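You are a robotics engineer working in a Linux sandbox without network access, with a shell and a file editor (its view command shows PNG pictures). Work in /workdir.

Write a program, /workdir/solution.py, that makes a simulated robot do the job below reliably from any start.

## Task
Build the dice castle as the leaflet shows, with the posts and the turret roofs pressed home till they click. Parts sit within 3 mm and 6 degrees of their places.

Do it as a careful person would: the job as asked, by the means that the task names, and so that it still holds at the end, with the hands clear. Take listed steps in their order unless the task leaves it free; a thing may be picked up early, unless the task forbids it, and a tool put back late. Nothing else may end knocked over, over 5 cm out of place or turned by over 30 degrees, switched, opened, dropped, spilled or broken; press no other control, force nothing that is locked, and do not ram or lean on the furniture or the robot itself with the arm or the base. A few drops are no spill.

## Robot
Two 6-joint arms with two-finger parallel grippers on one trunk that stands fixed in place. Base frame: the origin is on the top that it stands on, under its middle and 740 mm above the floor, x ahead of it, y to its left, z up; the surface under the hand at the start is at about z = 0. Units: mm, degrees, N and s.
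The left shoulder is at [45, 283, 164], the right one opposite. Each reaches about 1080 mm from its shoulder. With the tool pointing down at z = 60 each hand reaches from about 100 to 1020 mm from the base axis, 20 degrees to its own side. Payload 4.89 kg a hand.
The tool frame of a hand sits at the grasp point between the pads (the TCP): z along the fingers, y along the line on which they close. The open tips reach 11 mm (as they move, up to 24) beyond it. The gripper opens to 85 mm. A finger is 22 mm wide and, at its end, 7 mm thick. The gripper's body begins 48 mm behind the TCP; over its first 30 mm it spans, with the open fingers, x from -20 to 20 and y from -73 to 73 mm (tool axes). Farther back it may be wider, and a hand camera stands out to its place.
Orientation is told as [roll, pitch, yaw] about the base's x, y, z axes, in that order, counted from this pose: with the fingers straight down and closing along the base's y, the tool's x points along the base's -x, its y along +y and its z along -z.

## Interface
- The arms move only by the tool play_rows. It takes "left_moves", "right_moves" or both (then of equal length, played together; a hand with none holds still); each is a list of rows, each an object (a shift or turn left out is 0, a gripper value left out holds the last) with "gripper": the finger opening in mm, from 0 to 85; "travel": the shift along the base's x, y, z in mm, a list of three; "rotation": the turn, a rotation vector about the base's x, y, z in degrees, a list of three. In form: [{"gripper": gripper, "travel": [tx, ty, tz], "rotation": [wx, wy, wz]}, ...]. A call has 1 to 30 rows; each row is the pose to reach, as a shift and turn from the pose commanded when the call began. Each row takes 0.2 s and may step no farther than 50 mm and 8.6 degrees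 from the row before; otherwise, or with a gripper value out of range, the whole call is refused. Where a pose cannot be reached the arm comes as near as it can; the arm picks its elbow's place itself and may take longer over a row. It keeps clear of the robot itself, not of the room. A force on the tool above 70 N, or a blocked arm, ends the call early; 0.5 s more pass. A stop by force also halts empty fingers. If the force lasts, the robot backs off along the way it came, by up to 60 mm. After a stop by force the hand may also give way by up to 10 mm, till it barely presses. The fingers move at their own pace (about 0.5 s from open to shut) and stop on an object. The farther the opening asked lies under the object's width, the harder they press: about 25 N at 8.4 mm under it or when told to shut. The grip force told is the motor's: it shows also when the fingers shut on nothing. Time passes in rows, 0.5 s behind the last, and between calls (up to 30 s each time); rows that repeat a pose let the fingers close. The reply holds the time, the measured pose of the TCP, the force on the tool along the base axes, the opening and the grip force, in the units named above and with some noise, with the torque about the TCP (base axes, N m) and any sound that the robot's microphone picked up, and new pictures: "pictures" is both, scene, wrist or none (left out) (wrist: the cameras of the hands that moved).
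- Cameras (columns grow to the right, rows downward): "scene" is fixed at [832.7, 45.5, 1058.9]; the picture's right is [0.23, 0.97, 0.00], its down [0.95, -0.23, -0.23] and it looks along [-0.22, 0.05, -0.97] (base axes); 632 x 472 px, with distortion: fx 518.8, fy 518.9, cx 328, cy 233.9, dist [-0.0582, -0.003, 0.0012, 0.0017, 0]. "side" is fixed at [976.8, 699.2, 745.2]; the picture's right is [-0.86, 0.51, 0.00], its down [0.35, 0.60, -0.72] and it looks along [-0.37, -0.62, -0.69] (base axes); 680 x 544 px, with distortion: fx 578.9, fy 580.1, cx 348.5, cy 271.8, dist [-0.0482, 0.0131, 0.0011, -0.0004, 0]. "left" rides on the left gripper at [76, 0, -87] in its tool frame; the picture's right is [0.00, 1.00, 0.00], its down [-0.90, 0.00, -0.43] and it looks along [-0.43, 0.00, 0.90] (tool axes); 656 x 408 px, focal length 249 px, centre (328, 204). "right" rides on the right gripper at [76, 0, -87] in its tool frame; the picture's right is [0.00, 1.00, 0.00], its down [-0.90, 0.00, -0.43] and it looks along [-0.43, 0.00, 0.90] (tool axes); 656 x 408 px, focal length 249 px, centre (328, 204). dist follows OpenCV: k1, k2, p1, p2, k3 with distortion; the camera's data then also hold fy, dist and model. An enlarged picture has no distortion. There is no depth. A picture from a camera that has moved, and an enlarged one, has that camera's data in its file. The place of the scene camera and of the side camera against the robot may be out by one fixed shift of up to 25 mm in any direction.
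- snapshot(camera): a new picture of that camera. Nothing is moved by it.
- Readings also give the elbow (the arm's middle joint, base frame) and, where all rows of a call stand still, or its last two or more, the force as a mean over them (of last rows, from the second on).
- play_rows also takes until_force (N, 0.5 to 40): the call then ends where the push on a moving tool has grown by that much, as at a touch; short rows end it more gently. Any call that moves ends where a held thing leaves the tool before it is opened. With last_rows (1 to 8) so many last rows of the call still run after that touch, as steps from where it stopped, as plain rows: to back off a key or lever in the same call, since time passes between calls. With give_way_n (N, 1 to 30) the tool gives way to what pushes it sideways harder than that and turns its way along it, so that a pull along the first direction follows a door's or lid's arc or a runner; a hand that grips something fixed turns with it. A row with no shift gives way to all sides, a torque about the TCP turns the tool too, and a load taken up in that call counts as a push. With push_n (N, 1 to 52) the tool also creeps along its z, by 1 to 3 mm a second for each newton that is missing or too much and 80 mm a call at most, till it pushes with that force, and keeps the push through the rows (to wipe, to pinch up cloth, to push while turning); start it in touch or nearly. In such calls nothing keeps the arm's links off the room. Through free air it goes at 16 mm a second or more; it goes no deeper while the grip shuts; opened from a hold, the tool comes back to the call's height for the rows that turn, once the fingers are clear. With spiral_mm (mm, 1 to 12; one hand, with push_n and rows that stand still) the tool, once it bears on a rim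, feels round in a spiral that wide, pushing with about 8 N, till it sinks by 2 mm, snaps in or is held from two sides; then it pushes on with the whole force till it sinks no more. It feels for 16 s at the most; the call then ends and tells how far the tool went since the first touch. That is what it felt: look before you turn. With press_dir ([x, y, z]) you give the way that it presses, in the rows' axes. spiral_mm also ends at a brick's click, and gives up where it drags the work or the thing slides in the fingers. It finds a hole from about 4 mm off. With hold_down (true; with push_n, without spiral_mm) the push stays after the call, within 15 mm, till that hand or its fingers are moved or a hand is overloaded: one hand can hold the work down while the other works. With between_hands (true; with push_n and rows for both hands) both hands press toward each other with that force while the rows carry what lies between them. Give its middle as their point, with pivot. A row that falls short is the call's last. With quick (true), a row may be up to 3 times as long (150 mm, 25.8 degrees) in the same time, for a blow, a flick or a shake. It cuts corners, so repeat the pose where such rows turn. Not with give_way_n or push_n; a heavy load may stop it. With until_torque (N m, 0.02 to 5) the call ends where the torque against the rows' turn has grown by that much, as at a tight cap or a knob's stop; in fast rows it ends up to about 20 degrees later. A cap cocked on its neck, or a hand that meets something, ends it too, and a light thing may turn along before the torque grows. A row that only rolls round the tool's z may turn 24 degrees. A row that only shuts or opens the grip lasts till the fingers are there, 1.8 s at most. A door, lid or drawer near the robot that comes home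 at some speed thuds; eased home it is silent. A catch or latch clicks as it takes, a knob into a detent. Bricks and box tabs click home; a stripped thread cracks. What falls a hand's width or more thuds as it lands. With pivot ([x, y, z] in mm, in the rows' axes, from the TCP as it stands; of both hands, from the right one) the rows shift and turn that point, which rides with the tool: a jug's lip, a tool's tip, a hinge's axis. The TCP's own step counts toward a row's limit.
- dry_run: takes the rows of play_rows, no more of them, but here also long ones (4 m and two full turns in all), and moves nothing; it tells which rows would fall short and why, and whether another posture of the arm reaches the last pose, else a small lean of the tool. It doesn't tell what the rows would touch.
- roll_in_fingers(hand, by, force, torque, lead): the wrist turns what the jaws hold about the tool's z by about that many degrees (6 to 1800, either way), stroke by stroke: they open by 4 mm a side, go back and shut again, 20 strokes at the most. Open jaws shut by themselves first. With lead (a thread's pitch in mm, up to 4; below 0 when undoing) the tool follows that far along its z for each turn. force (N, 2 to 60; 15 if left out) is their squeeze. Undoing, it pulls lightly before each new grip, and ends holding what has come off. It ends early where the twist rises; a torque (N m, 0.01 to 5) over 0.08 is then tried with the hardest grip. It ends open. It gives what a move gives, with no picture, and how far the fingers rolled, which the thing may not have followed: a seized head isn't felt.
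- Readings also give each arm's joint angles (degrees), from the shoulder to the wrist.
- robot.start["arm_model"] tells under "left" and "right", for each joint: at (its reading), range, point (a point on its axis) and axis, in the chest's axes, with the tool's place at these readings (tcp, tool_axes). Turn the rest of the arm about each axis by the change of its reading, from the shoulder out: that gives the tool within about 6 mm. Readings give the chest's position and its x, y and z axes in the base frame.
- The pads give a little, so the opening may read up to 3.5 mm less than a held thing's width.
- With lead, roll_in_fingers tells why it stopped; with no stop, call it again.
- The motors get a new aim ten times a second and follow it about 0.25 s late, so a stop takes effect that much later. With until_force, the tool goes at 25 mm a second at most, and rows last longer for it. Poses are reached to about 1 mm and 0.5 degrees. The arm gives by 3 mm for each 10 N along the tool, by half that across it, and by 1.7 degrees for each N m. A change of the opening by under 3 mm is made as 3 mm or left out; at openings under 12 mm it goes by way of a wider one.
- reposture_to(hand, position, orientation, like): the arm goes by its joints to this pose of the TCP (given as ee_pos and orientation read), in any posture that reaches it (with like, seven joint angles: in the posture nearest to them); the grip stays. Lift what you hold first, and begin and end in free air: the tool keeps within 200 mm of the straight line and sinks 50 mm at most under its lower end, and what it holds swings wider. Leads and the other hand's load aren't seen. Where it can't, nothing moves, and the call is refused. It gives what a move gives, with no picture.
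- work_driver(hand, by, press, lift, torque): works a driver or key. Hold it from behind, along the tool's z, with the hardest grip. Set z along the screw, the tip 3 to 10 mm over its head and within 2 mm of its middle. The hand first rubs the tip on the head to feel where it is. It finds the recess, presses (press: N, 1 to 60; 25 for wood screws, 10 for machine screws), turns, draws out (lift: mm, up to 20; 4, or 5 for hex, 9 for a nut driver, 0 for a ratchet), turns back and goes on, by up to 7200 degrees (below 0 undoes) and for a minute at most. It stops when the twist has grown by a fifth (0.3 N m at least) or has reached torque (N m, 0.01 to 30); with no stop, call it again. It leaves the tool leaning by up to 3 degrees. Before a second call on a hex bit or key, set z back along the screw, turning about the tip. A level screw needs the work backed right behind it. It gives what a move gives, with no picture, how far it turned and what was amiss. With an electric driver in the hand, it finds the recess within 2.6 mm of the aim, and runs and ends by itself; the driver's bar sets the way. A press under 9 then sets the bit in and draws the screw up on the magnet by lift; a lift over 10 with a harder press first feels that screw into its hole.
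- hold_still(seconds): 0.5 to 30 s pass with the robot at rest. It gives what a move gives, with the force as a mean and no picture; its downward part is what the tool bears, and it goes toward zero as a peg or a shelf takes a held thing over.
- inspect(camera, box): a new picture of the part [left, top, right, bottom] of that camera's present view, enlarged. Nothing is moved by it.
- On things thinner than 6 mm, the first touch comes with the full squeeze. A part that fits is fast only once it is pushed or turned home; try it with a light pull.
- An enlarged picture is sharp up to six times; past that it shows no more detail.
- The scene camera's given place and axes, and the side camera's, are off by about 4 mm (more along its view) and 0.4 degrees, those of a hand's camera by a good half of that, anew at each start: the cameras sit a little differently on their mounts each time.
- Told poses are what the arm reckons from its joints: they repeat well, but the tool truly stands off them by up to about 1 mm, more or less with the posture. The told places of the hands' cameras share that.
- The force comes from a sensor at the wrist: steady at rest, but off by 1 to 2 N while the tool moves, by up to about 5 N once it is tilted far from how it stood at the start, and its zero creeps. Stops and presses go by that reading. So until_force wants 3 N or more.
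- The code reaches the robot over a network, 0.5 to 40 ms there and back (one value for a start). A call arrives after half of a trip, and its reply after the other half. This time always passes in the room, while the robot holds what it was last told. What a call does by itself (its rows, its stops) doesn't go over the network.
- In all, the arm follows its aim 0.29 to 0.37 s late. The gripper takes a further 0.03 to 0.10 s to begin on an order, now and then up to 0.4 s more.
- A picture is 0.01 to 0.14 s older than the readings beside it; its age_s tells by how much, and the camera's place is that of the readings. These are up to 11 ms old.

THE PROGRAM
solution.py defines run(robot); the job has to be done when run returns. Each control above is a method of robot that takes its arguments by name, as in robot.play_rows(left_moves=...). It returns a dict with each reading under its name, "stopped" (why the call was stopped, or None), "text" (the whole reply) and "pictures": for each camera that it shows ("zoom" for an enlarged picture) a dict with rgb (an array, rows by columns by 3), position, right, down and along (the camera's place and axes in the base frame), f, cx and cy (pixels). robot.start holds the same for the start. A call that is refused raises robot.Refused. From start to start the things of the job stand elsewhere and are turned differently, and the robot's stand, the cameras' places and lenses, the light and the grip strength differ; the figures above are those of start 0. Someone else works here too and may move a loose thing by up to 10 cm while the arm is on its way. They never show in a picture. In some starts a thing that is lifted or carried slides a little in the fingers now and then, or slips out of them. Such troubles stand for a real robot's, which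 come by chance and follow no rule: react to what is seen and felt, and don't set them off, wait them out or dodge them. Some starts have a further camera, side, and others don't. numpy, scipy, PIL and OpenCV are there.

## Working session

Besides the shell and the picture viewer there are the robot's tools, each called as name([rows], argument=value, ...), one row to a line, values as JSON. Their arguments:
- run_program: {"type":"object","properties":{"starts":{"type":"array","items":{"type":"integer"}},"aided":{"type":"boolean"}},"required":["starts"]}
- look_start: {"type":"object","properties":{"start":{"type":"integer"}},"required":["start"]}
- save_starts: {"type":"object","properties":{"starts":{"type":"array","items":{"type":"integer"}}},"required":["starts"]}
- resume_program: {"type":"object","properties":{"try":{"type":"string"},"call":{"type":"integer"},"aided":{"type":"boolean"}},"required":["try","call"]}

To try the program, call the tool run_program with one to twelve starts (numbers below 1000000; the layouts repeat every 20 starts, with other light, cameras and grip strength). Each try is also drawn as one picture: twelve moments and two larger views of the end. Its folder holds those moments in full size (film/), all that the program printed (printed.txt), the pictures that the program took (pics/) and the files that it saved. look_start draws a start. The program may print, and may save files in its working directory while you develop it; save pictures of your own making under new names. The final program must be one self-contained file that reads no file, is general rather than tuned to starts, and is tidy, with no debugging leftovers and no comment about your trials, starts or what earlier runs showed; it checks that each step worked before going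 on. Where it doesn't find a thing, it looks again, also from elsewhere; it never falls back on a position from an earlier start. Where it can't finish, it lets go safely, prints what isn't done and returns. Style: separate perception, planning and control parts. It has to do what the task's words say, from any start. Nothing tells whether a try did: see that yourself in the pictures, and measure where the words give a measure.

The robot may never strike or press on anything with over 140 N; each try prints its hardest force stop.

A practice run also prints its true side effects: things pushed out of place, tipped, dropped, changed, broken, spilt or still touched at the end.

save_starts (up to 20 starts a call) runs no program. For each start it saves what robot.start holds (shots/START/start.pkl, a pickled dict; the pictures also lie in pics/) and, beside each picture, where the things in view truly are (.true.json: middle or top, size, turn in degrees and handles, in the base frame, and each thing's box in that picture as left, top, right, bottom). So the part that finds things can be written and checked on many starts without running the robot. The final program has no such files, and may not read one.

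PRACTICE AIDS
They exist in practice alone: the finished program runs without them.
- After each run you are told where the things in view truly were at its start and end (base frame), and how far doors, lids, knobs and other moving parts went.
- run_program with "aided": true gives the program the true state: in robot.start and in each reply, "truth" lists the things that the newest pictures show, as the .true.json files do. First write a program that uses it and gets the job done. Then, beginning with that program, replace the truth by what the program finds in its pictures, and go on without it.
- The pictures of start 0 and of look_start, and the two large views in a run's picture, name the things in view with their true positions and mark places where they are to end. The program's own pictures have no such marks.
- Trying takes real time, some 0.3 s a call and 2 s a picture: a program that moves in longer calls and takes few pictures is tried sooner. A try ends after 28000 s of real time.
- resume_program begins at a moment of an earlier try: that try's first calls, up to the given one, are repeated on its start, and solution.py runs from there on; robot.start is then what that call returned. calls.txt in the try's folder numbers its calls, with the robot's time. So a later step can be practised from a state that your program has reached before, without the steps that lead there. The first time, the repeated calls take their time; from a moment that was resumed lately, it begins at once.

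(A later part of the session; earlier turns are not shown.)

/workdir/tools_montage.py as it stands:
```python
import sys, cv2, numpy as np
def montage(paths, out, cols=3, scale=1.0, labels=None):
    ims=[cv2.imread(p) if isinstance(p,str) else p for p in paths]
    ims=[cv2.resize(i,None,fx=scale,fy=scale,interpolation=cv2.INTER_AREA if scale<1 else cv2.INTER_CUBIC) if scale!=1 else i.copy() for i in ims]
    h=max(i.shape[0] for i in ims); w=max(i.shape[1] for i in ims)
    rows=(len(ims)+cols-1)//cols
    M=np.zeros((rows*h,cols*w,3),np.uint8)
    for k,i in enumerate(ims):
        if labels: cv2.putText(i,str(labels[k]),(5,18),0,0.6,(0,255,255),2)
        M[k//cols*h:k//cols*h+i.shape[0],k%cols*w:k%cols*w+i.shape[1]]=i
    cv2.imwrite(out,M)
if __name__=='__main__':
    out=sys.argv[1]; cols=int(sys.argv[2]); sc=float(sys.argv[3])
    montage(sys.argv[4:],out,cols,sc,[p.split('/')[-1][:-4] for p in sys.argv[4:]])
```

View /workdir/m1.png

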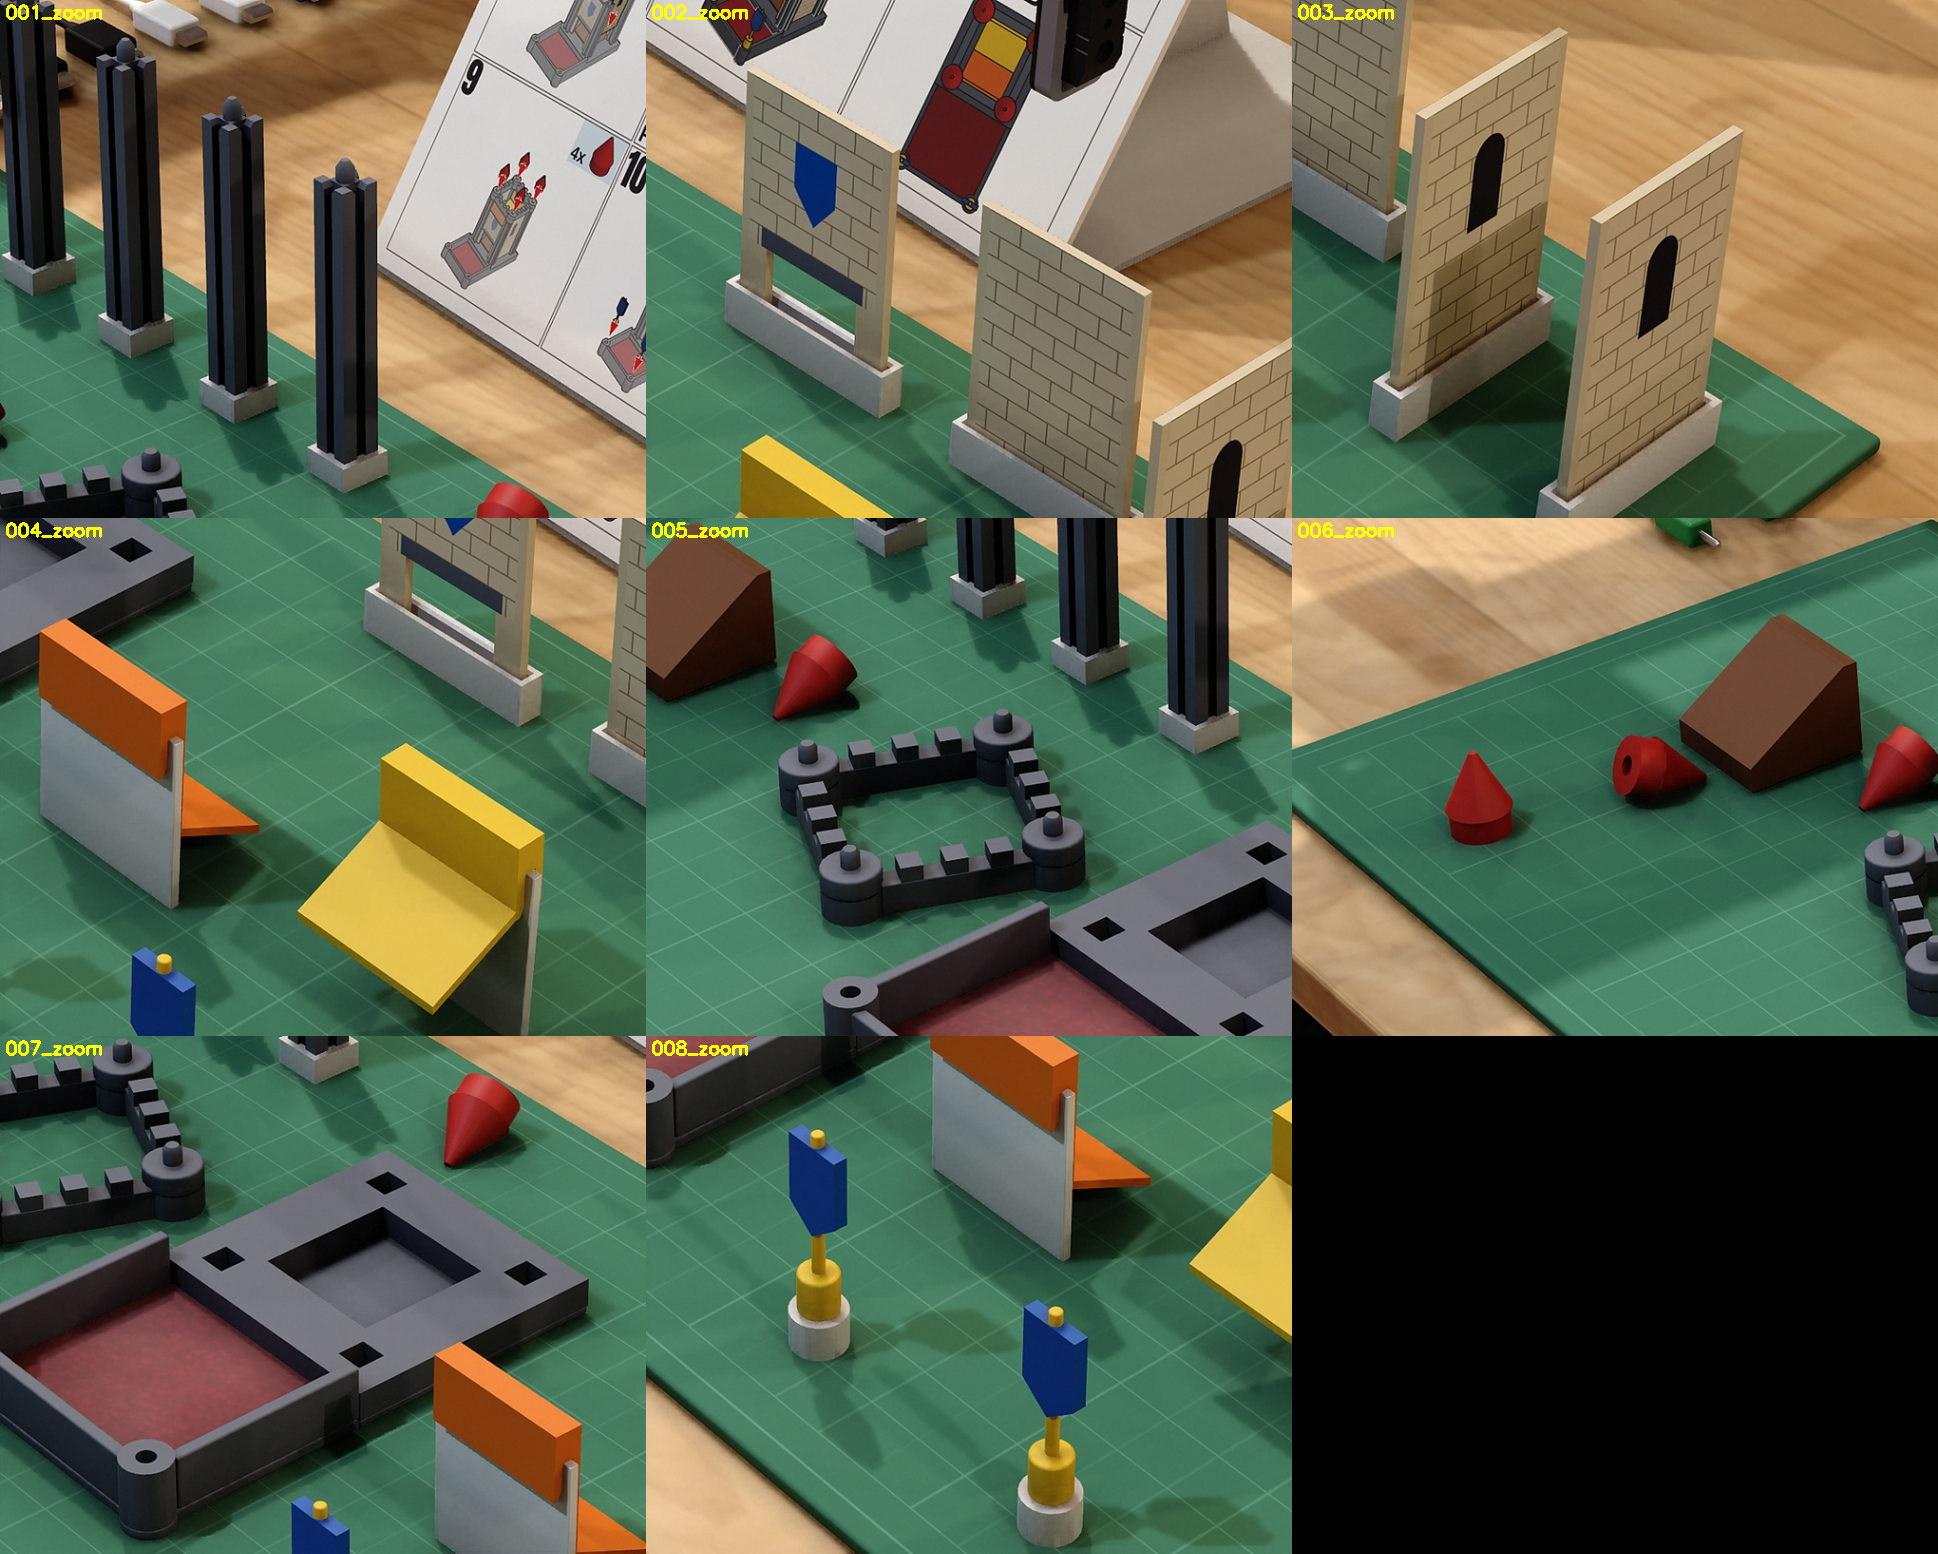

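View /workdir/m2.png

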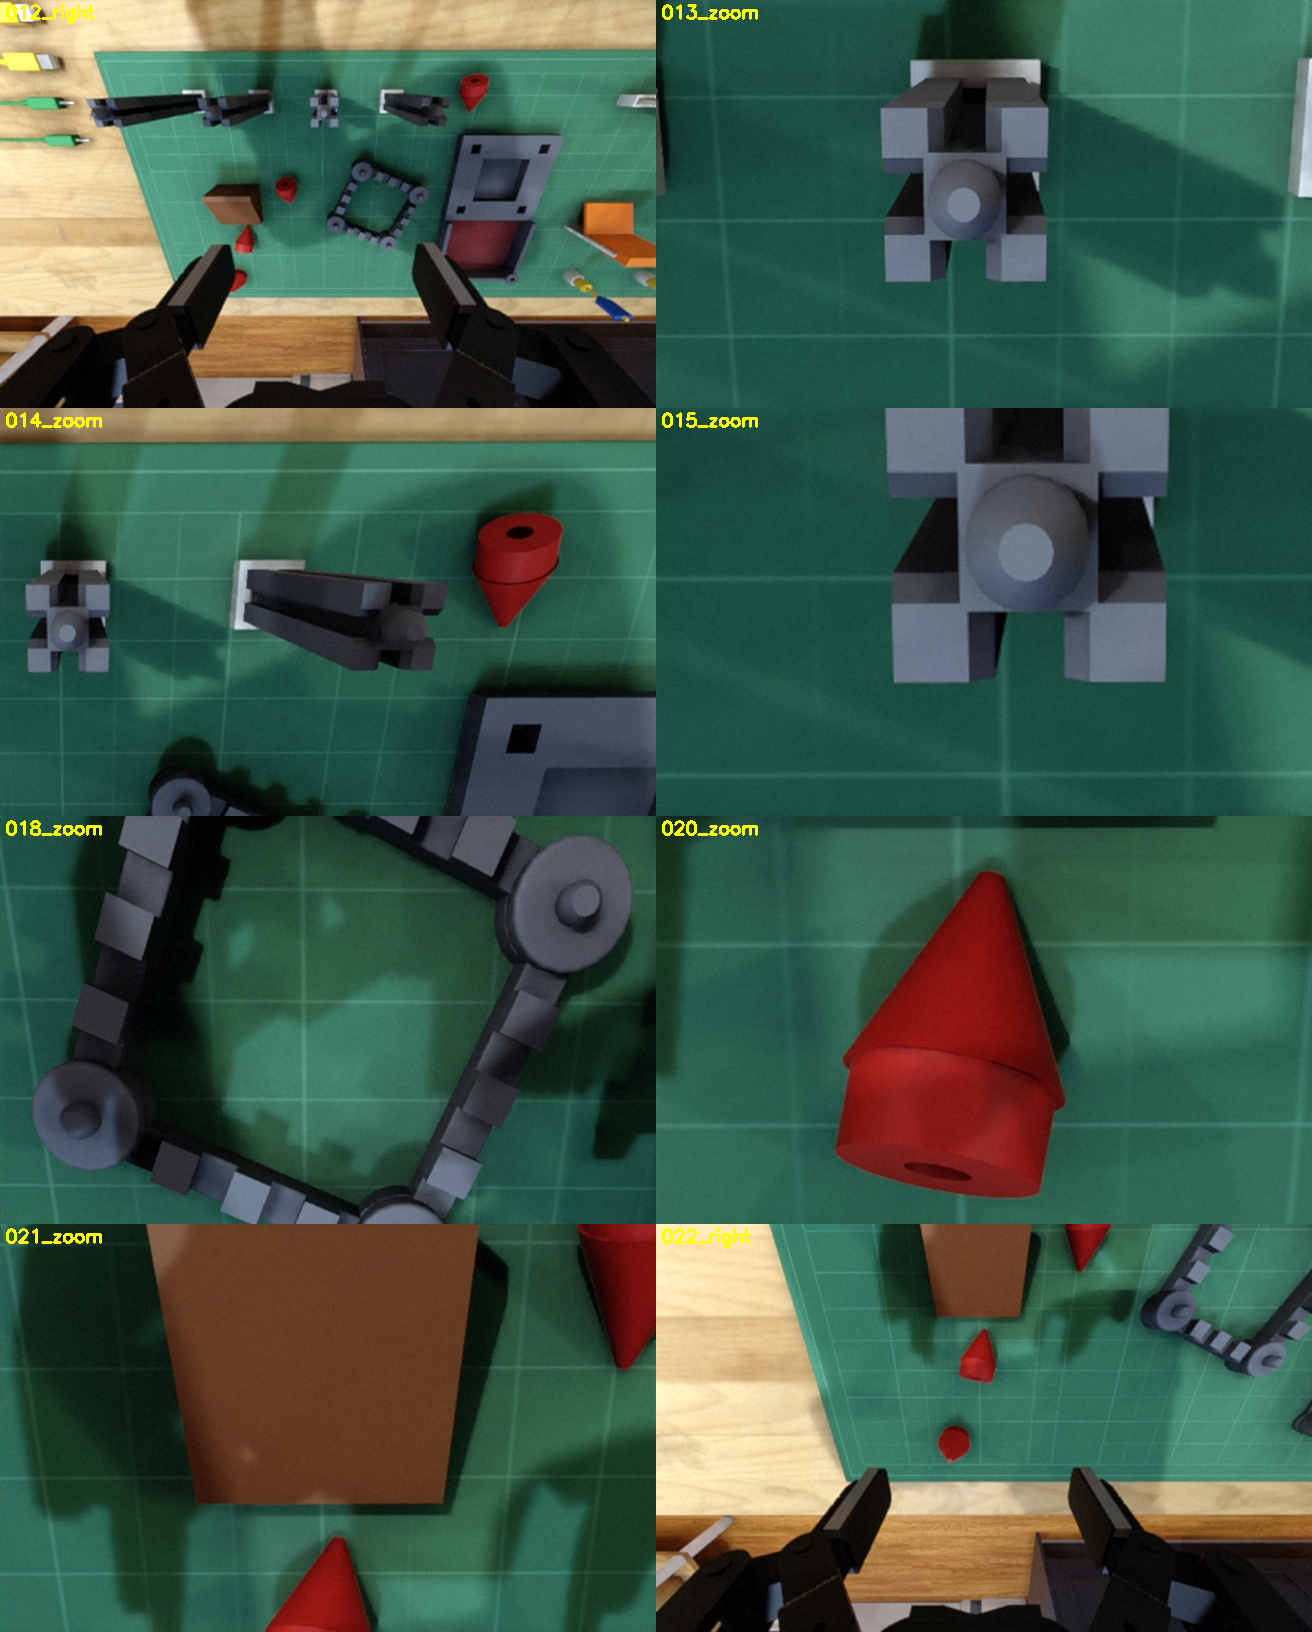

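```bash
cd /workdir; cat > dev/lib0.py <<'E'
import numpy as np, cv2, json, os, pickle, time
from scipy.spatial.transform import Rotation as Rot
R0=np.diag([-1.,1.,-1.])
def rpy(r,p,y): return Rot.from_euler('xyz',[r,p,y],degrees=True).as_matrix()@R0
def rv(v): return Rot.from_rotvec(np.asarray(v,float),degrees=True).as_matrix()
class Bot:
    def __init__(s,robot):
        s.r=robot; s.st=robot.start; s.cmd={h:s.pose(h) for h in('left','right')}; s.log=[]
    def pose(s,h):
        return np.array(s.st[h+'_ee_pos'],float), rpy(*s.st[h+'_orientation'])
    def call(s,name,**k):
        r=getattr(s.r,name)(**k)
        if 'left_ee_pos' in r: s.st=r
        if r.get('stopped'): print('  STOPPED',r['stopped'])
        return r
    def go(s,h,p=None,R=None,g=None,step=40,hold=2,**k):
        p0,Ra=s.cmd[h]
        p=p0 if p is None else np.array(p,float); R=Ra if R is None else R
        w=Rot.from_matrix(R@Ra.T).as_rotvec(degrees=True); d=p-p0
        n=int(max(1,np.ceil(1.57*np.linalg.norm(d)/step),np.ceil(1.57*np.linalg.norm(w)/8)))
        if n+hold>30:
            s.go(h,p0+d/2,rv(w/2)@Ra,g,step,0,**k); return s.go(h,p,R,g,step,hold,**k)
        u=lambda i:(1-np.cos(np.pi*min(1,i/n)))/2
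        rows=[dict(travel=(d*u(i)).tolist(),rotation=(w*u(i)).tolist()) for i in range(1,n+1+hold)]
        if g is not None:
            for r in rows: r['gripper']=g
        r=s.call('play_rows',**{h+'_moves':rows},**k)
        s.cmd[h]=s.pose(h) if r.get('stopped') else (p,R)
        return r
    def show(s,h,tag=''):
        t=s.st; p,R=s.pose(h)
        print(tag,'t',t['t'],t[h+'_ee_pos'],t[h+'_orientation'],'err',np.round(p-s.cmd[h][0],1),np.round(Rot.from_matrix(R@s.cmd[h][1].T).as_rotvec(degrees=True),1),'F',t[h+'_wrist_force'],'w',t[h+'_width'],t[h+'_gripper_force'])
    def cam(s,h):
        p,R=s.pose(h)
        a=np.radians(25.5)
        return dict(position=p+R@[76,0,-87],right=R@[0,1,0],down=R@[-np.cos(a),0,-np.sin(a)],along=R@[-np.sin(a),0,np.cos(a)],f=249.3,cx=328,cy=204)
    def zoom(s,h,P,z=6,cam=None,tag=''):
        c=cam or s.cam(h)
        W,H=(656,408) if cam is None else cam['rgb'].shape[1::-1]
        d=np.array(P,float)-c['position']; u=c['cx']+c['f']*(d@c['right'])/(d@c['along']); v=c['cy']+c['f']*(d@c['down'])/(d@c['along'])
        w,hh=W/z,H/z
        l=int(np.clip(u-w/2,0,W-w)); t=int(np.clip(v-hh/2,0,H-hh))
        pic=s.r.inspect(camera=h,box=[l,t,int(l+w),int(t+hh)])['pictures']['zoom']
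        s.log.append(dict(tag=tag,cam=h,pic=pic,st={k:v for k,v in s.st.items() if k not in('pictures','text')}))
        return pic
    def save(s): pickle.dump(s.log,open('log.pkl','wb'))
    def aim(s,P,dist,R,up=0):
        """TCP position that has the camera look at P from dist"""
        a=np.radians(25.5-up)
        return np.array(P,float)-dist*(R@[-np.sin(a),0,np.cos(a)])-R@[76,0,-87]
E
cat > dev/e2.py <<'E'
def run(robot):
    b=Bot(robot); t0=time.time()
    B=[620,130,20]
    b.go('left',[600,450,320],rpy(0,0,0)); b.show('left')
    for h in ('right','left'):
        sg=1 if h=='right' else -1
        for (r,p,y,d) in [(0,0,0,280),(0,25,0,260),(0,0,70,280),(0,0,-70,280),(0,20,sg*140,260),(0,0,sg*170,280),(0,20,sg*90,260),(0,-15,0,300)]:
            R=rpy(r,p,y)
            b.go(h,b.aim(B,d,R,5),R); b.show(h)
            b.zoom(h,B,2.2,tag='base')
        b.go(h,[600,130-sg*320,300],rpy(0,0,0)); b.show(h)
    print(time.time()-t0)
    # pick a post and show it to the left camera
    h='right'
    b.go(h,[500,5,200],rpy(0,0,0),g=40); b.go(h,[500,5,130]); b.show(h)
    b.go(h,g=0,hold=4); b.show(h,'grip'); print(b.st['text'])
    b.go(h,[500,5,150],step=8); b.show(h)
    b.go(h,[500,5,250]); b.go(h,[620,0,300]); b.show(h)
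    b.zoom(h,[620,0,230],1,tag='post_own'); b.zoom(h,[620,0,185],6,tag='post_own')
    R=rpy(0,-60,-90)
    b.go('left',b.aim([620,0,190],190,R,15),R); b.show('left')
    b.zoom('left',[620,0,185],6,tag='post'); b.zoom('left',[620,0,240],2,tag='post'); b.zoom('left',[620,0,240],1,tag='post')
    b.go('left',b.aim([620,0,360],260,R,15),R); b.show('left')
    b.zoom('left',[620,0,380],1.3,tag='hand')
    b.go(h,[620,0,300],rpy(0,0,90))
    b.zoom('left',[620,0,380],1.3,tag='hand')
    b.go('left',[600,450,320],rpy(0,0,0))
    b.save(); print(time.time()-t0)
E
cat dev/lib0.py dev/e2.py > solution.py
```

```text
(no output)
```

run_program(starts=[10], aided=true)

```text
start 10: the program ran to its end; ended at 96 s after 53 calls; force stops 0; side effects: none; picture: runs/004_start10/film.png
truly, at the start (base frame, mm): dice ramp middle [615.0, -165.0, 26.0], turned 90.0 degrees; battlement ring middle [618.0, -2.0, 19.0], turned -113.0 degrees; gate wall middle [501.0, 275.0, 56.0], turned 90.0 degrees; plain wall middle [501.0, 375.0, 56.0], turned 90.0 degrees; window wall middle [530.0, 459.0, 62.0], turned -180.0 degrees; window wall middle [530.0, 519.0, 62.0], turned -180.0 degrees; orange baffle middle [634.0, 275.0, 46.0], turned 90.0 degrees; yellow baffle middle [631.0, 385.0, 58.0], turned 90.0 degrees; banner middle [730.0, 285.0, 44.0], turned 90.0 degrees; banner middle [730.0, 385.0, 44.0], turned 90.0 degrees; corner post middle [500.0, 5.0, 71.0], turned 90.0 degrees; corner post middle [500.0, -60.0, 71.0], turned 90.0 degrees; corner post middle [500.0, -125.0, 71.0], turned 90.0 degrees; corner post middle [500.0, -190.0, 71.0], turned 90.0 degrees; turret roof middle [662.0, -164.0, 14.0], turned -166.0 degrees; turret roof middle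 [496.0, 85.0, 14.0], turned 42.0 degrees
truly, at the end (base frame, mm): dice ramp middle [615.0, -165.0, 26.0], turned 90.0 degrees; battlement ring middle [618.0, -2.0, 19.0], turned -113.0 degrees; gate wall middle [501.0, 275.0, 56.0], turned 90.0 degrees; plain wall middle [501.0, 375.0, 56.0], turned 90.0 degrees; window wall middle [530.0, 459.0, 62.0], turned -180.0 degrees; window wall middle [530.0, 519.0, 62.0], turned -180.0 degrees; orange baffle middle [634.0, 275.0, 46.0], turned 90.0 degrees; yellow baffle middle [631.0, 385.0, 58.0], turned 90.0 degrees; banner middle [730.0, 285.0, 44.0], turned 90.0 degrees; banner middle [730.0, 385.0, 44.0], turned 90.0 degrees; corner post middle [500.0, 5.0, 71.0], turned 90.0 degrees; corner post middle [500.0, -60.0, 71.0], turned 90.0 degrees; corner post middle [500.0, -125.0, 71.0], turned 90.0 degrees; corner post middle [500.0, -190.0, 71.0], turned 90.0 degrees; turret roof middle [662.0, -164.0, 14.0], turned -166.0 degrees; turret roof middle [496.0, 85.0, 14.0], turned 42.0 degrees
.0, 1.6, -0.7] w 85.3 0.0
 t 42.7 [612.9, 109.4, 195.4] [-0.1, -0.1, 70.1] err [0.4 0.1 0.1] [ 0.1 -0.1  0.1] F [0.2, 1.1, -0.7] w 85.3 0.1
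 t 49.4 [612.7, 151.4, 195.7] [0.0, -0.2, -69.9] err [0.2 0.7 0.4] [-0.2 -0.1  0.1] F [0.0, -0.5, -0.1] w 85.3 0.1
 t 53.4 [590.2, 105.2, 172.0] [0.0, 19.8, -139.9] err [ 0.4  0.5 -0.2] [-0.1  0.2  0.1] F [0.1, 0.6, -0.1] w 85.3 0.0
 t 56.0 [642.3, 134.7, 195.9] [0.3, 0.1, -170.1] err [0.6 0.9 0.6] [-0.3 -0.2 -0.1] F [0.2, 0.2, 0.0] w 85.3 0.1
 t 60.5 [620.9, 91.4, 172.6] [0.2, 19.7, -90.1] err [0.9 0.8 0.4] [-0.3 -0.2 -0.2] F [-0.9, 1.2, -0.7] w 85.3 0.1
 t 65.3 [541.9, 130.1, 200.4] [0.0, -14.9, -0.1] err [0.2 0.1 0.5] [ 0.   0.1 -0.1] F [0.1, -0.7, -0.3] w 85.3 0.1
 t 69.2 [600.4, 450.3, 299.9] [0.1, -0.1, 0.0] err [ 0.4  0.3 -0.1] [ 0.1 -0.1  0. ] F [-0.1, -0.3, 0.1] w 85.3 0.1
30.504413604736328
 t 73.8 [605.4, 12.0, 128.7] [-12.9, -7.3, -142.6] err [105.4   7.   -1.3] [ -14.5   13.  -142.4] F [-0.4, -0.1, 0.3] w 40.5 0.1
grip t 75.8 [605.4, 12.0, 128.7] [-12.9, -7.3, -142.6] err [105.4   7.   -1.3] [ -14.5   13.  -142.4] F [0.1, 0.0, 0.2] w 0.0 17.2
t: 75.8
left_ee_pos: [600.4, 450.3, 300.0]
left_orientation: [0.1, -0.1, 0.0]
left_wrist_force: [-0.2, -0.5, 0.0]
left_mean force: [-0.11, -0.31, 0.02]
left_ft_torque: [0.07, -0.04, 0.01]
left_width: 85.3
left_gripper_force: 0.0
left_joint angles: [-17.5, 4.7, 0.0, 92.0, 96.8, 90.1, -17.5]
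left_elbow: [95.0, 423.9, 588.0]
right_ee_pos: [605.4, 12.0, 128.7]
right_orientation: [-12.9, -7.3, -142.6]
right_wrist_force: [0.1, 0.0, 0.2]
right_mean force: [-0.07, -0.06, 0.27]
right_ft_torque: [0.0, -0.04, 0.0]
right_width: 0.0
right_gripper_force: 17.2
right_joint angles: [23.5, 35.4, 0.0, 74.0, 99.2, 79.2, 165.9]
right_elbow: [283.2, -315.9, 510.2]
right joints allow a turn about the tool's z of: [10.0, -340.0]
chest position: [-0.1, 0.1, 163.8]
chest axes: [[1.0, 0.0, 0.0], [0.0, 1.0, 0.0], [0.0, 0.0, 1.0]]
hardest press of base, trunk or arm so far: 46 N
stops so far: 1
 t 77.7 [605.2, 11.9, 149.1] [-12.9, -7.3, -142.6] err [105.2   6.9  -0.9] [ -14.5   13.  -142.4] F [-0.2, -0.1, -1.1] w 0.0 16.9
 t 81.7 [725.1, 7.2, 299.2] [-12.9, -7.2, -142.6] err [105.1   7.2  -0.8] [ -14.4   13.  -142.4] F [-0.9, -0.1, -0.3] w 0.0 17.0
 t 87.0 [620.4, 66.4, 276.0] [-0.3, -60.0, -89.6] err [0.4 0.6 0.3] [-0.   0.1  0.1] F [1.2, -0.3, -0.7] w 85.3 0.0
 t 89.8 [620.1, 132.5, 469.3] [-0.3, -60.0, -89.6] err [0.1 0.8 0.2] [-0.   0.1  0.1] F [0.9, -0.9, -1.5] w 85.3 0.1
45.616199254989624
```

```bash
cd /workdir; head -c 2500 runs/004_start10/printed.txt; cat runs/004_start10/calls.txt | sed -n 8,20p
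```

```text
 t 1.7 [600.1, 449.5, 320.1] [0.0, 0.0, 0.0] err [ 0.1 -0.5  0.1] [0. 0. 0.] F [-0.3, 0.8, -0.4] w 85.3 0.1
 t 6.1 [597.5, 129.9, 195.1] [0.1, 0.0, -0.2] err [-0.4 -0.1 -0.2] [ 0.1 -0.  -0.2] F [0.2, -0.5, 0.4] w 85.3 0.1
  STOPPED stopped in row 5 (right hand): the arm was blocked (upper arm on something outside); the commanded pose is now the measured one
 t 7.7 [660.3, 130.7, 176.9] [0.2, 19.1, -0.2] err [0. 0. 0.] [0. 0. 0.] F [0.0, 0.4, -2.0] w 85.3 0.1
 t 11.8 [613.3, 108.8, 196.3] [0.0, 0.3, 70.1] err [ 0.8 -0.5  1. ] [-0.3  0.1  0.1] F [0.4, 0.1, -0.1] w 85.3 0.0
 t 18.4 [613.1, 151.1, 196.2] [0.0, -0.2, -70.1] err [0.6 0.4 0.9] [-0.2 -0.1 -0.1] F [0.6, -0.8, 0.0] w 85.3 0.1
 t 22.7 [603.8, 151.3, 185.3] [7.7, 8.7, -136.4] err [14.  -4.  13.1] [-8.5 12.  81.3] F [0.2, -0.5, -0.2] w 85.3 0.0
 t 25.3 [655.9, 121.7, 208.8] [-12.6, 6.1, -109.3] err [14.2 -4.5 13.5] [15.2  1.2 80.9] F [0.0, 0.3, -0.5] w 85.3 0.0
 t 27.7 [647.1, 139.3, 198.2] [-3.6, 3.7, -142.4] err [ 27.1 -30.1  26. ] [ 12.9  16.2 127.3] F [-0.2, -0.4, 0.4] w 85.3 0.2
 t 29.0 [647.4, 137.1, 199.1] [-3.6, 4.4, -142.4] err [105.7   7.1  -0.8] [  22.5   12.7 -141. ] F [-0.1, -0.4, 0.3] w 85.3 0.0
 t 32.8 [705.0, -182.7, 299.2] [-12.9, -7.3, -142.6] err [105.    7.3  -0.8] [ -14.5   13.  -142.4] F [-0.3, 0.6, -0.1] w 85.3 0.0
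 t 36.6 [598.7, 130.1, 195.6] [0.0, 0.0, 0.0] err [0.8 0.1 0.3] [0. 0. 0.] F [0.0, 1.4, 0.6] w 85.3 0.1
 t 38.7 [672.1, 130.4, 168.2] [0.1, 24.8, -0.1] err [-0.4  0.4 -0. ] [ 0.1 -0.2 -0.1] F [0.0, 1.6, -0.7] w 85.3 0.0
 t 42.7 [612.9, 109.4, 195.4] [-0.1, -0.1, 70.1] err [0.4 0.1 0.1] [ 0.1 -0.1  0.1] F [0.2, 1.1, -0.7] w 85.3 0.1
 t 49.4 [612.7, 151.4, 195.7] [0.0, -0.2, -69.9] err [0.2 0.7 0.4] [-0.2 -0.1  0.1] F [0.0, -0.5, -0.1] w 85.3 0.1
 t 53.4 [590.2, 105.2, 172.0] [0.0, 19.8, -139.9] err [ 0.4  0.5 -0.2] [-0.1  0.2  0.1] F [0.1, 0.6, -0.1] w 85.3 0.0
 t 56.0 [642.3, 134.7, 195.9] [0.3, 0.1, -170.1] err [0.6 0.9 0.6] [-0.3 -0.2 -0.1] F [0.2, 0.2, 0.0] w 85.3 0.1
 t 60.5 [620.9, 91.4, 172.6] [0.2, 19.7, -90.1] err [0.9 0.8 0.4] [-0.3 -0.2 -0.2] F [-0.9, 1.2, -0.7] w 85.3 0.1
 t 65.3 [541.9, 130.1, 200.4] [0.0, -14.9, -0.1] err [0.2 0.1 0.5] [ 0.   0.1 -0.1] F [0.1, -0.7, -0.3] w 85.3 0.1
 t 69.2 [600.4, 450.3, 299.9] [0.1, -0.1, 0.0] err [ 0.4  0.3 -0.1] [ 0.1 -0.1  0. ] F [-0.1, -0.3, 0.1] w 85.3 0.1
30.504413604736328
 t 73.8 [605.4, 12.0, 128.7] [-12.9, -7.3, -142.6] err [105.4   7.   -1.3] [ -14.5   13.  -142.4] F [-0.4, -0.1, 0.3] w 40.5 0.1
grip t 75.8 [68 18.4 s play_rows
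9 18.4 s inspect
10 21.6 s play_rows
11 22.7 s play_rows
12 22.7 s inspect
13 25.3 s play_rows
14 25.3 s inspect
15 27.7 s play_rows
16 27.8 s inspect
17 29.0 s play_rows
18 29.0 s inspect
19 32.8 s play_rows
20 36.6 s play_rows
```

View /workdir/runs/004_start10/film.png

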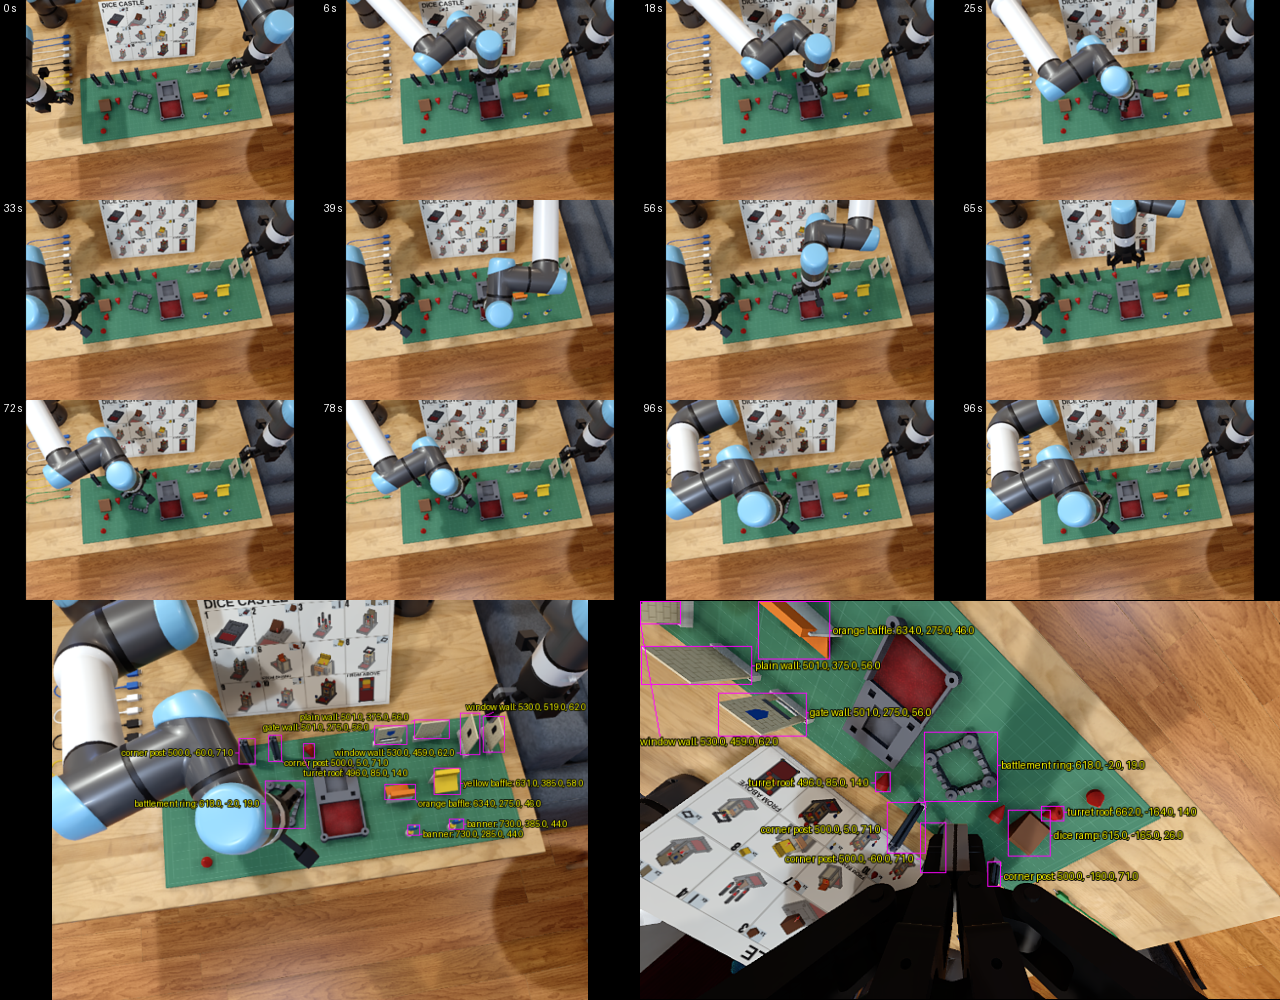

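```bash
cd /workdir; python3 -c "
import pickle
L=pickle.load(open('runs/004_start10/log.pkl','rb'))
for l in L[:3]:
    print({k:v for k,v in l['st'].items() if k.startswith('right') or 'press' in k})
"; python3 tools_montage.py m1.png 3 0.9 shots/{10,3,4,11,14,19}/pics/000_side.png
```

```text
{'right_ee_pos': [597.5, 129.9, 195.1], 'right_orientation': [0.1, 0.0, -0.2], 'right_wrist_force': [0.2, -0.5, 0.4], 'right_mean force': [0.28, -0.57, 0.51], 'right_ft_torque': [0.09, 0.0, 0.0], 'right_width': 85.3, 'right_gripper_force': 0.1, 'right_joint angles': [35.6, 39.3, 0.0, 58.9, 98.2, 89.9, 35.8], 'right_elbow': [275.0, -258.0, 493.2], "right joints allow a turn about the tool's z of": [140.0, -210.0]}
{'right_ee_pos': [660.3, 130.7, 176.9], 'right_orientation': [0.2, 19.1, -0.2], 'right_wrist_force': [0.0, 0.4, -2.0], 'right_ft_torque': [-0.03, 0.06, 0.0], 'right_width': 85.3, 'right_gripper_force': 0.1, 'right_joint angles': [30.1, 65.8, 0.0, 10.1, 59.3, 80.3, 28.9], 'right_elbow': [391.9, -219.0, 338.1], 'right hand out of reach, approached as far as the arm can': 'row 4 (row 4: joint 3 at its end (1 is at the shoulder); short by 6.0 mm and 2.0 degrees)', "right joints allow a turn about the tool's z of": [140.0, -200.0], 'hardest press of base, trunk or arm so far': '46 N'}
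{'right_ee_pos': [613.3, 108.8, 196.3], 'right_orientation': [0.0, 0.3, 70.1], 'right_wrist_force': [0.4, 0.1, -0.1], 'right_mean force': [0.45, -0.15, 0.14], 'right_ft_torque': [0.01, 0.03, -0.01], 'right_width': 85.3, 'right_gripper_force': 0.0, 'right_joint angles': [33.7, 38.9, 0.0, 59.4, 98.0, 90.2, -36.5], 'right_elbow': [278.0, -265.9, 495.0], "right joints allow a turn about the tool's z of": [210.0, -130.0], 'hardest press of base, trunk or arm so far': '46 N'}
```

View /workdir/m1.png

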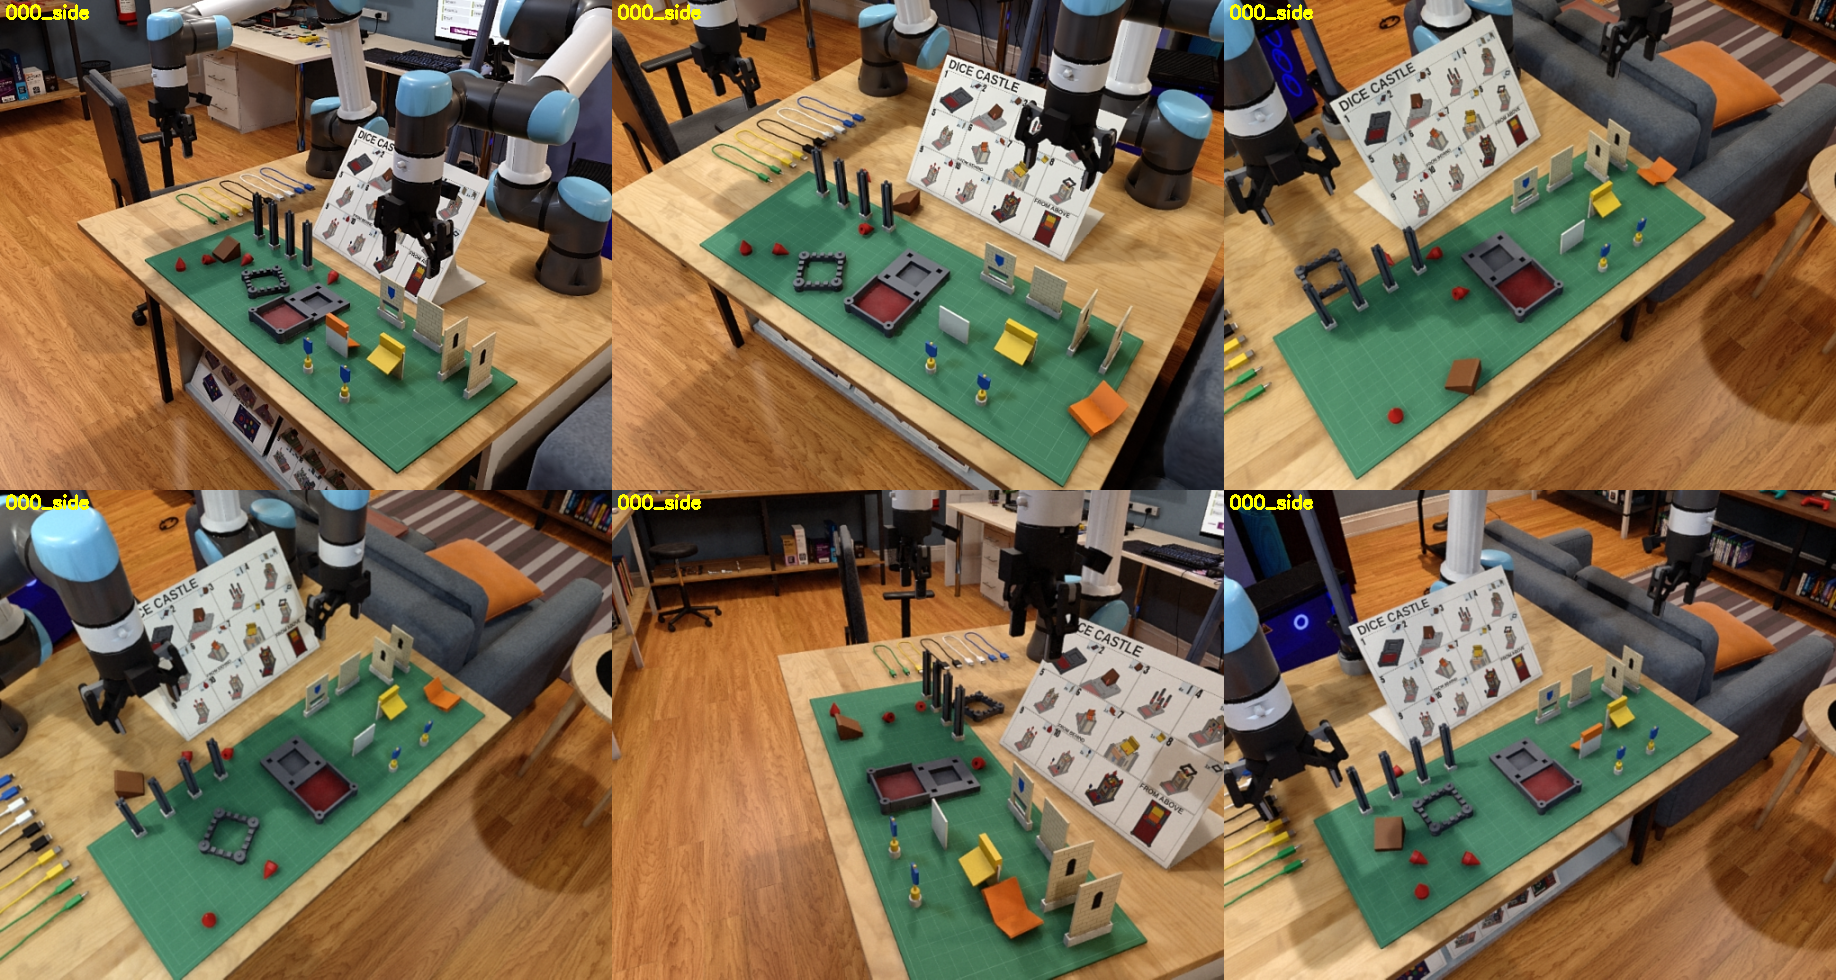

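```bash
cd /workdir; python3 - <<'E'
import json,numpy as np,pickle
from scipy.optimize import least_squares
from scipy.spatial.transform import Rotation as Rot
c=json.load(open('runs/002_start10/pics/001_zoom.json'))
def proj(P):
    d=P-np.array(c['position']); return np.stack([c['cx']+c['f']*(d@c['right'])/(d@c['along']),c['cy']+c['f']*(d@c['down'])/(d@c['along'])],-1)
uv=np.array([[91,424],[597,388],[622,10],[-2,39]])
def corners(p):
    x,y,yaw,W,H,t=p
    a=np.array([-np.sin(yaw),np.cos(yaw),0]); n=np.array([np.cos(yaw),np.sin(yaw),0]); u=-n*np.cos(t)+np.array([0,0,np.sin(t)])
    o=np.array([x,y,2]); return np.array([o-a*W/2,o+a*W/2,o+a*W/2+u*H,o-a*W/2+u*H])
r=least_squares(lambda p:(proj(corners(p))-uv).ravel(),[400,100,0,400,300,1]); print(r.x,np.degrees(r.x[[2,5]]),r.fun); print(corners(r.x))
s=pickle.load(open('shots/10/start.pkl','rb')); m=s['arm_model']['right']
def fk(m,q):
    R=np.eye(3); t=np.zeros(3); pts=[]
    for i in range(7):
        p=np.array(m['point'][i]); pts.append(R@p+t+[0,0,164]); Ri=Rot.from_rotvec(np.array(m['axis'][i])*np.radians(q[i]-m['at'][i])).as_matrix()
        t=R@(p-Ri@p)+t; R=R@Ri
    return np.round(pts),R@m['tcp']+t+[0,0,164]
print(fk(m,[30.1, 65.8, 0.0, 10.1, 59.3, 80.3, 28.9]))
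print(fk(m,[35.6, 39.3, 0.0, 58.9, 98.2, 89.9, 35.8]))
print(np.round(fk(m,[0,0,0,0,0,0,0])[0]),fk(m,[0,0,0,0,0,0,0])[1])
E
python3 tools_montage.py m1.png 2 1 runs/004_start10/film/01*.png runs/004_start10/film/02*.png; ls runs/004_start10/film
```

```text
[ 4.12501911e+02  7.34414534e+01 -8.02804405e-02  4.17625355e+02
  3.03705884e+02  1.06177204e+00] [-4.59973042 60.83505693] [-0.93310632 -2.47166586 -0.85682141  2.60524997  0.66109136 -2.94963604
  0.79117818  2.83061721]
[[ 395.75633813 -134.69869169    2.        ]
 [ 429.24748372  281.58159847    2.        ]
 [ 281.72055487  293.45063472  267.20217835]
 [ 248.22940927 -122.82965544  267.20217835]]
(array([[  60., -420.,  164.],
       [  -9., -301.,  164.],
       [  -9., -301.,  164.],
       [ 392., -220.,  338.],
       [ 721.,  -29.,  434.],
       [ 657.,   81.,  434.],
       [ 707.,  130.,  311.]]), array([660.61586438, 130.22560368, 176.60019663]))
(array([[  60., -420.,  164.],
       [ -20., -308.,  164.],
       [ -20., -308.,  164.],
       [ 275., -258.,  493.],
       [ 590.,  -32.,  437.],
       [ 516.,   71.,  437.],
       [ 597.,  130.,  337.]]), array([597.42066948, 130.10977395, 195.03116359]))
[[  60. -420.  164.]
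 [  60. -282.  164.]
 [  60. -282.  164.]
 [  60. -413.  589.]
 [  60. -413.  981.]
 [  60. -286.  981.]
 [ 160. -186.  981.]] [159.9334209  -43.9890812  981.11866885]
00_0s.png
01_6s.png
02_18s.png
03_25s.png
04_33s.png
05_39s.png
06_56s.png
07_65s.png
08_72s.png
09_78s.png
10_96s.png
11_96s.png
```

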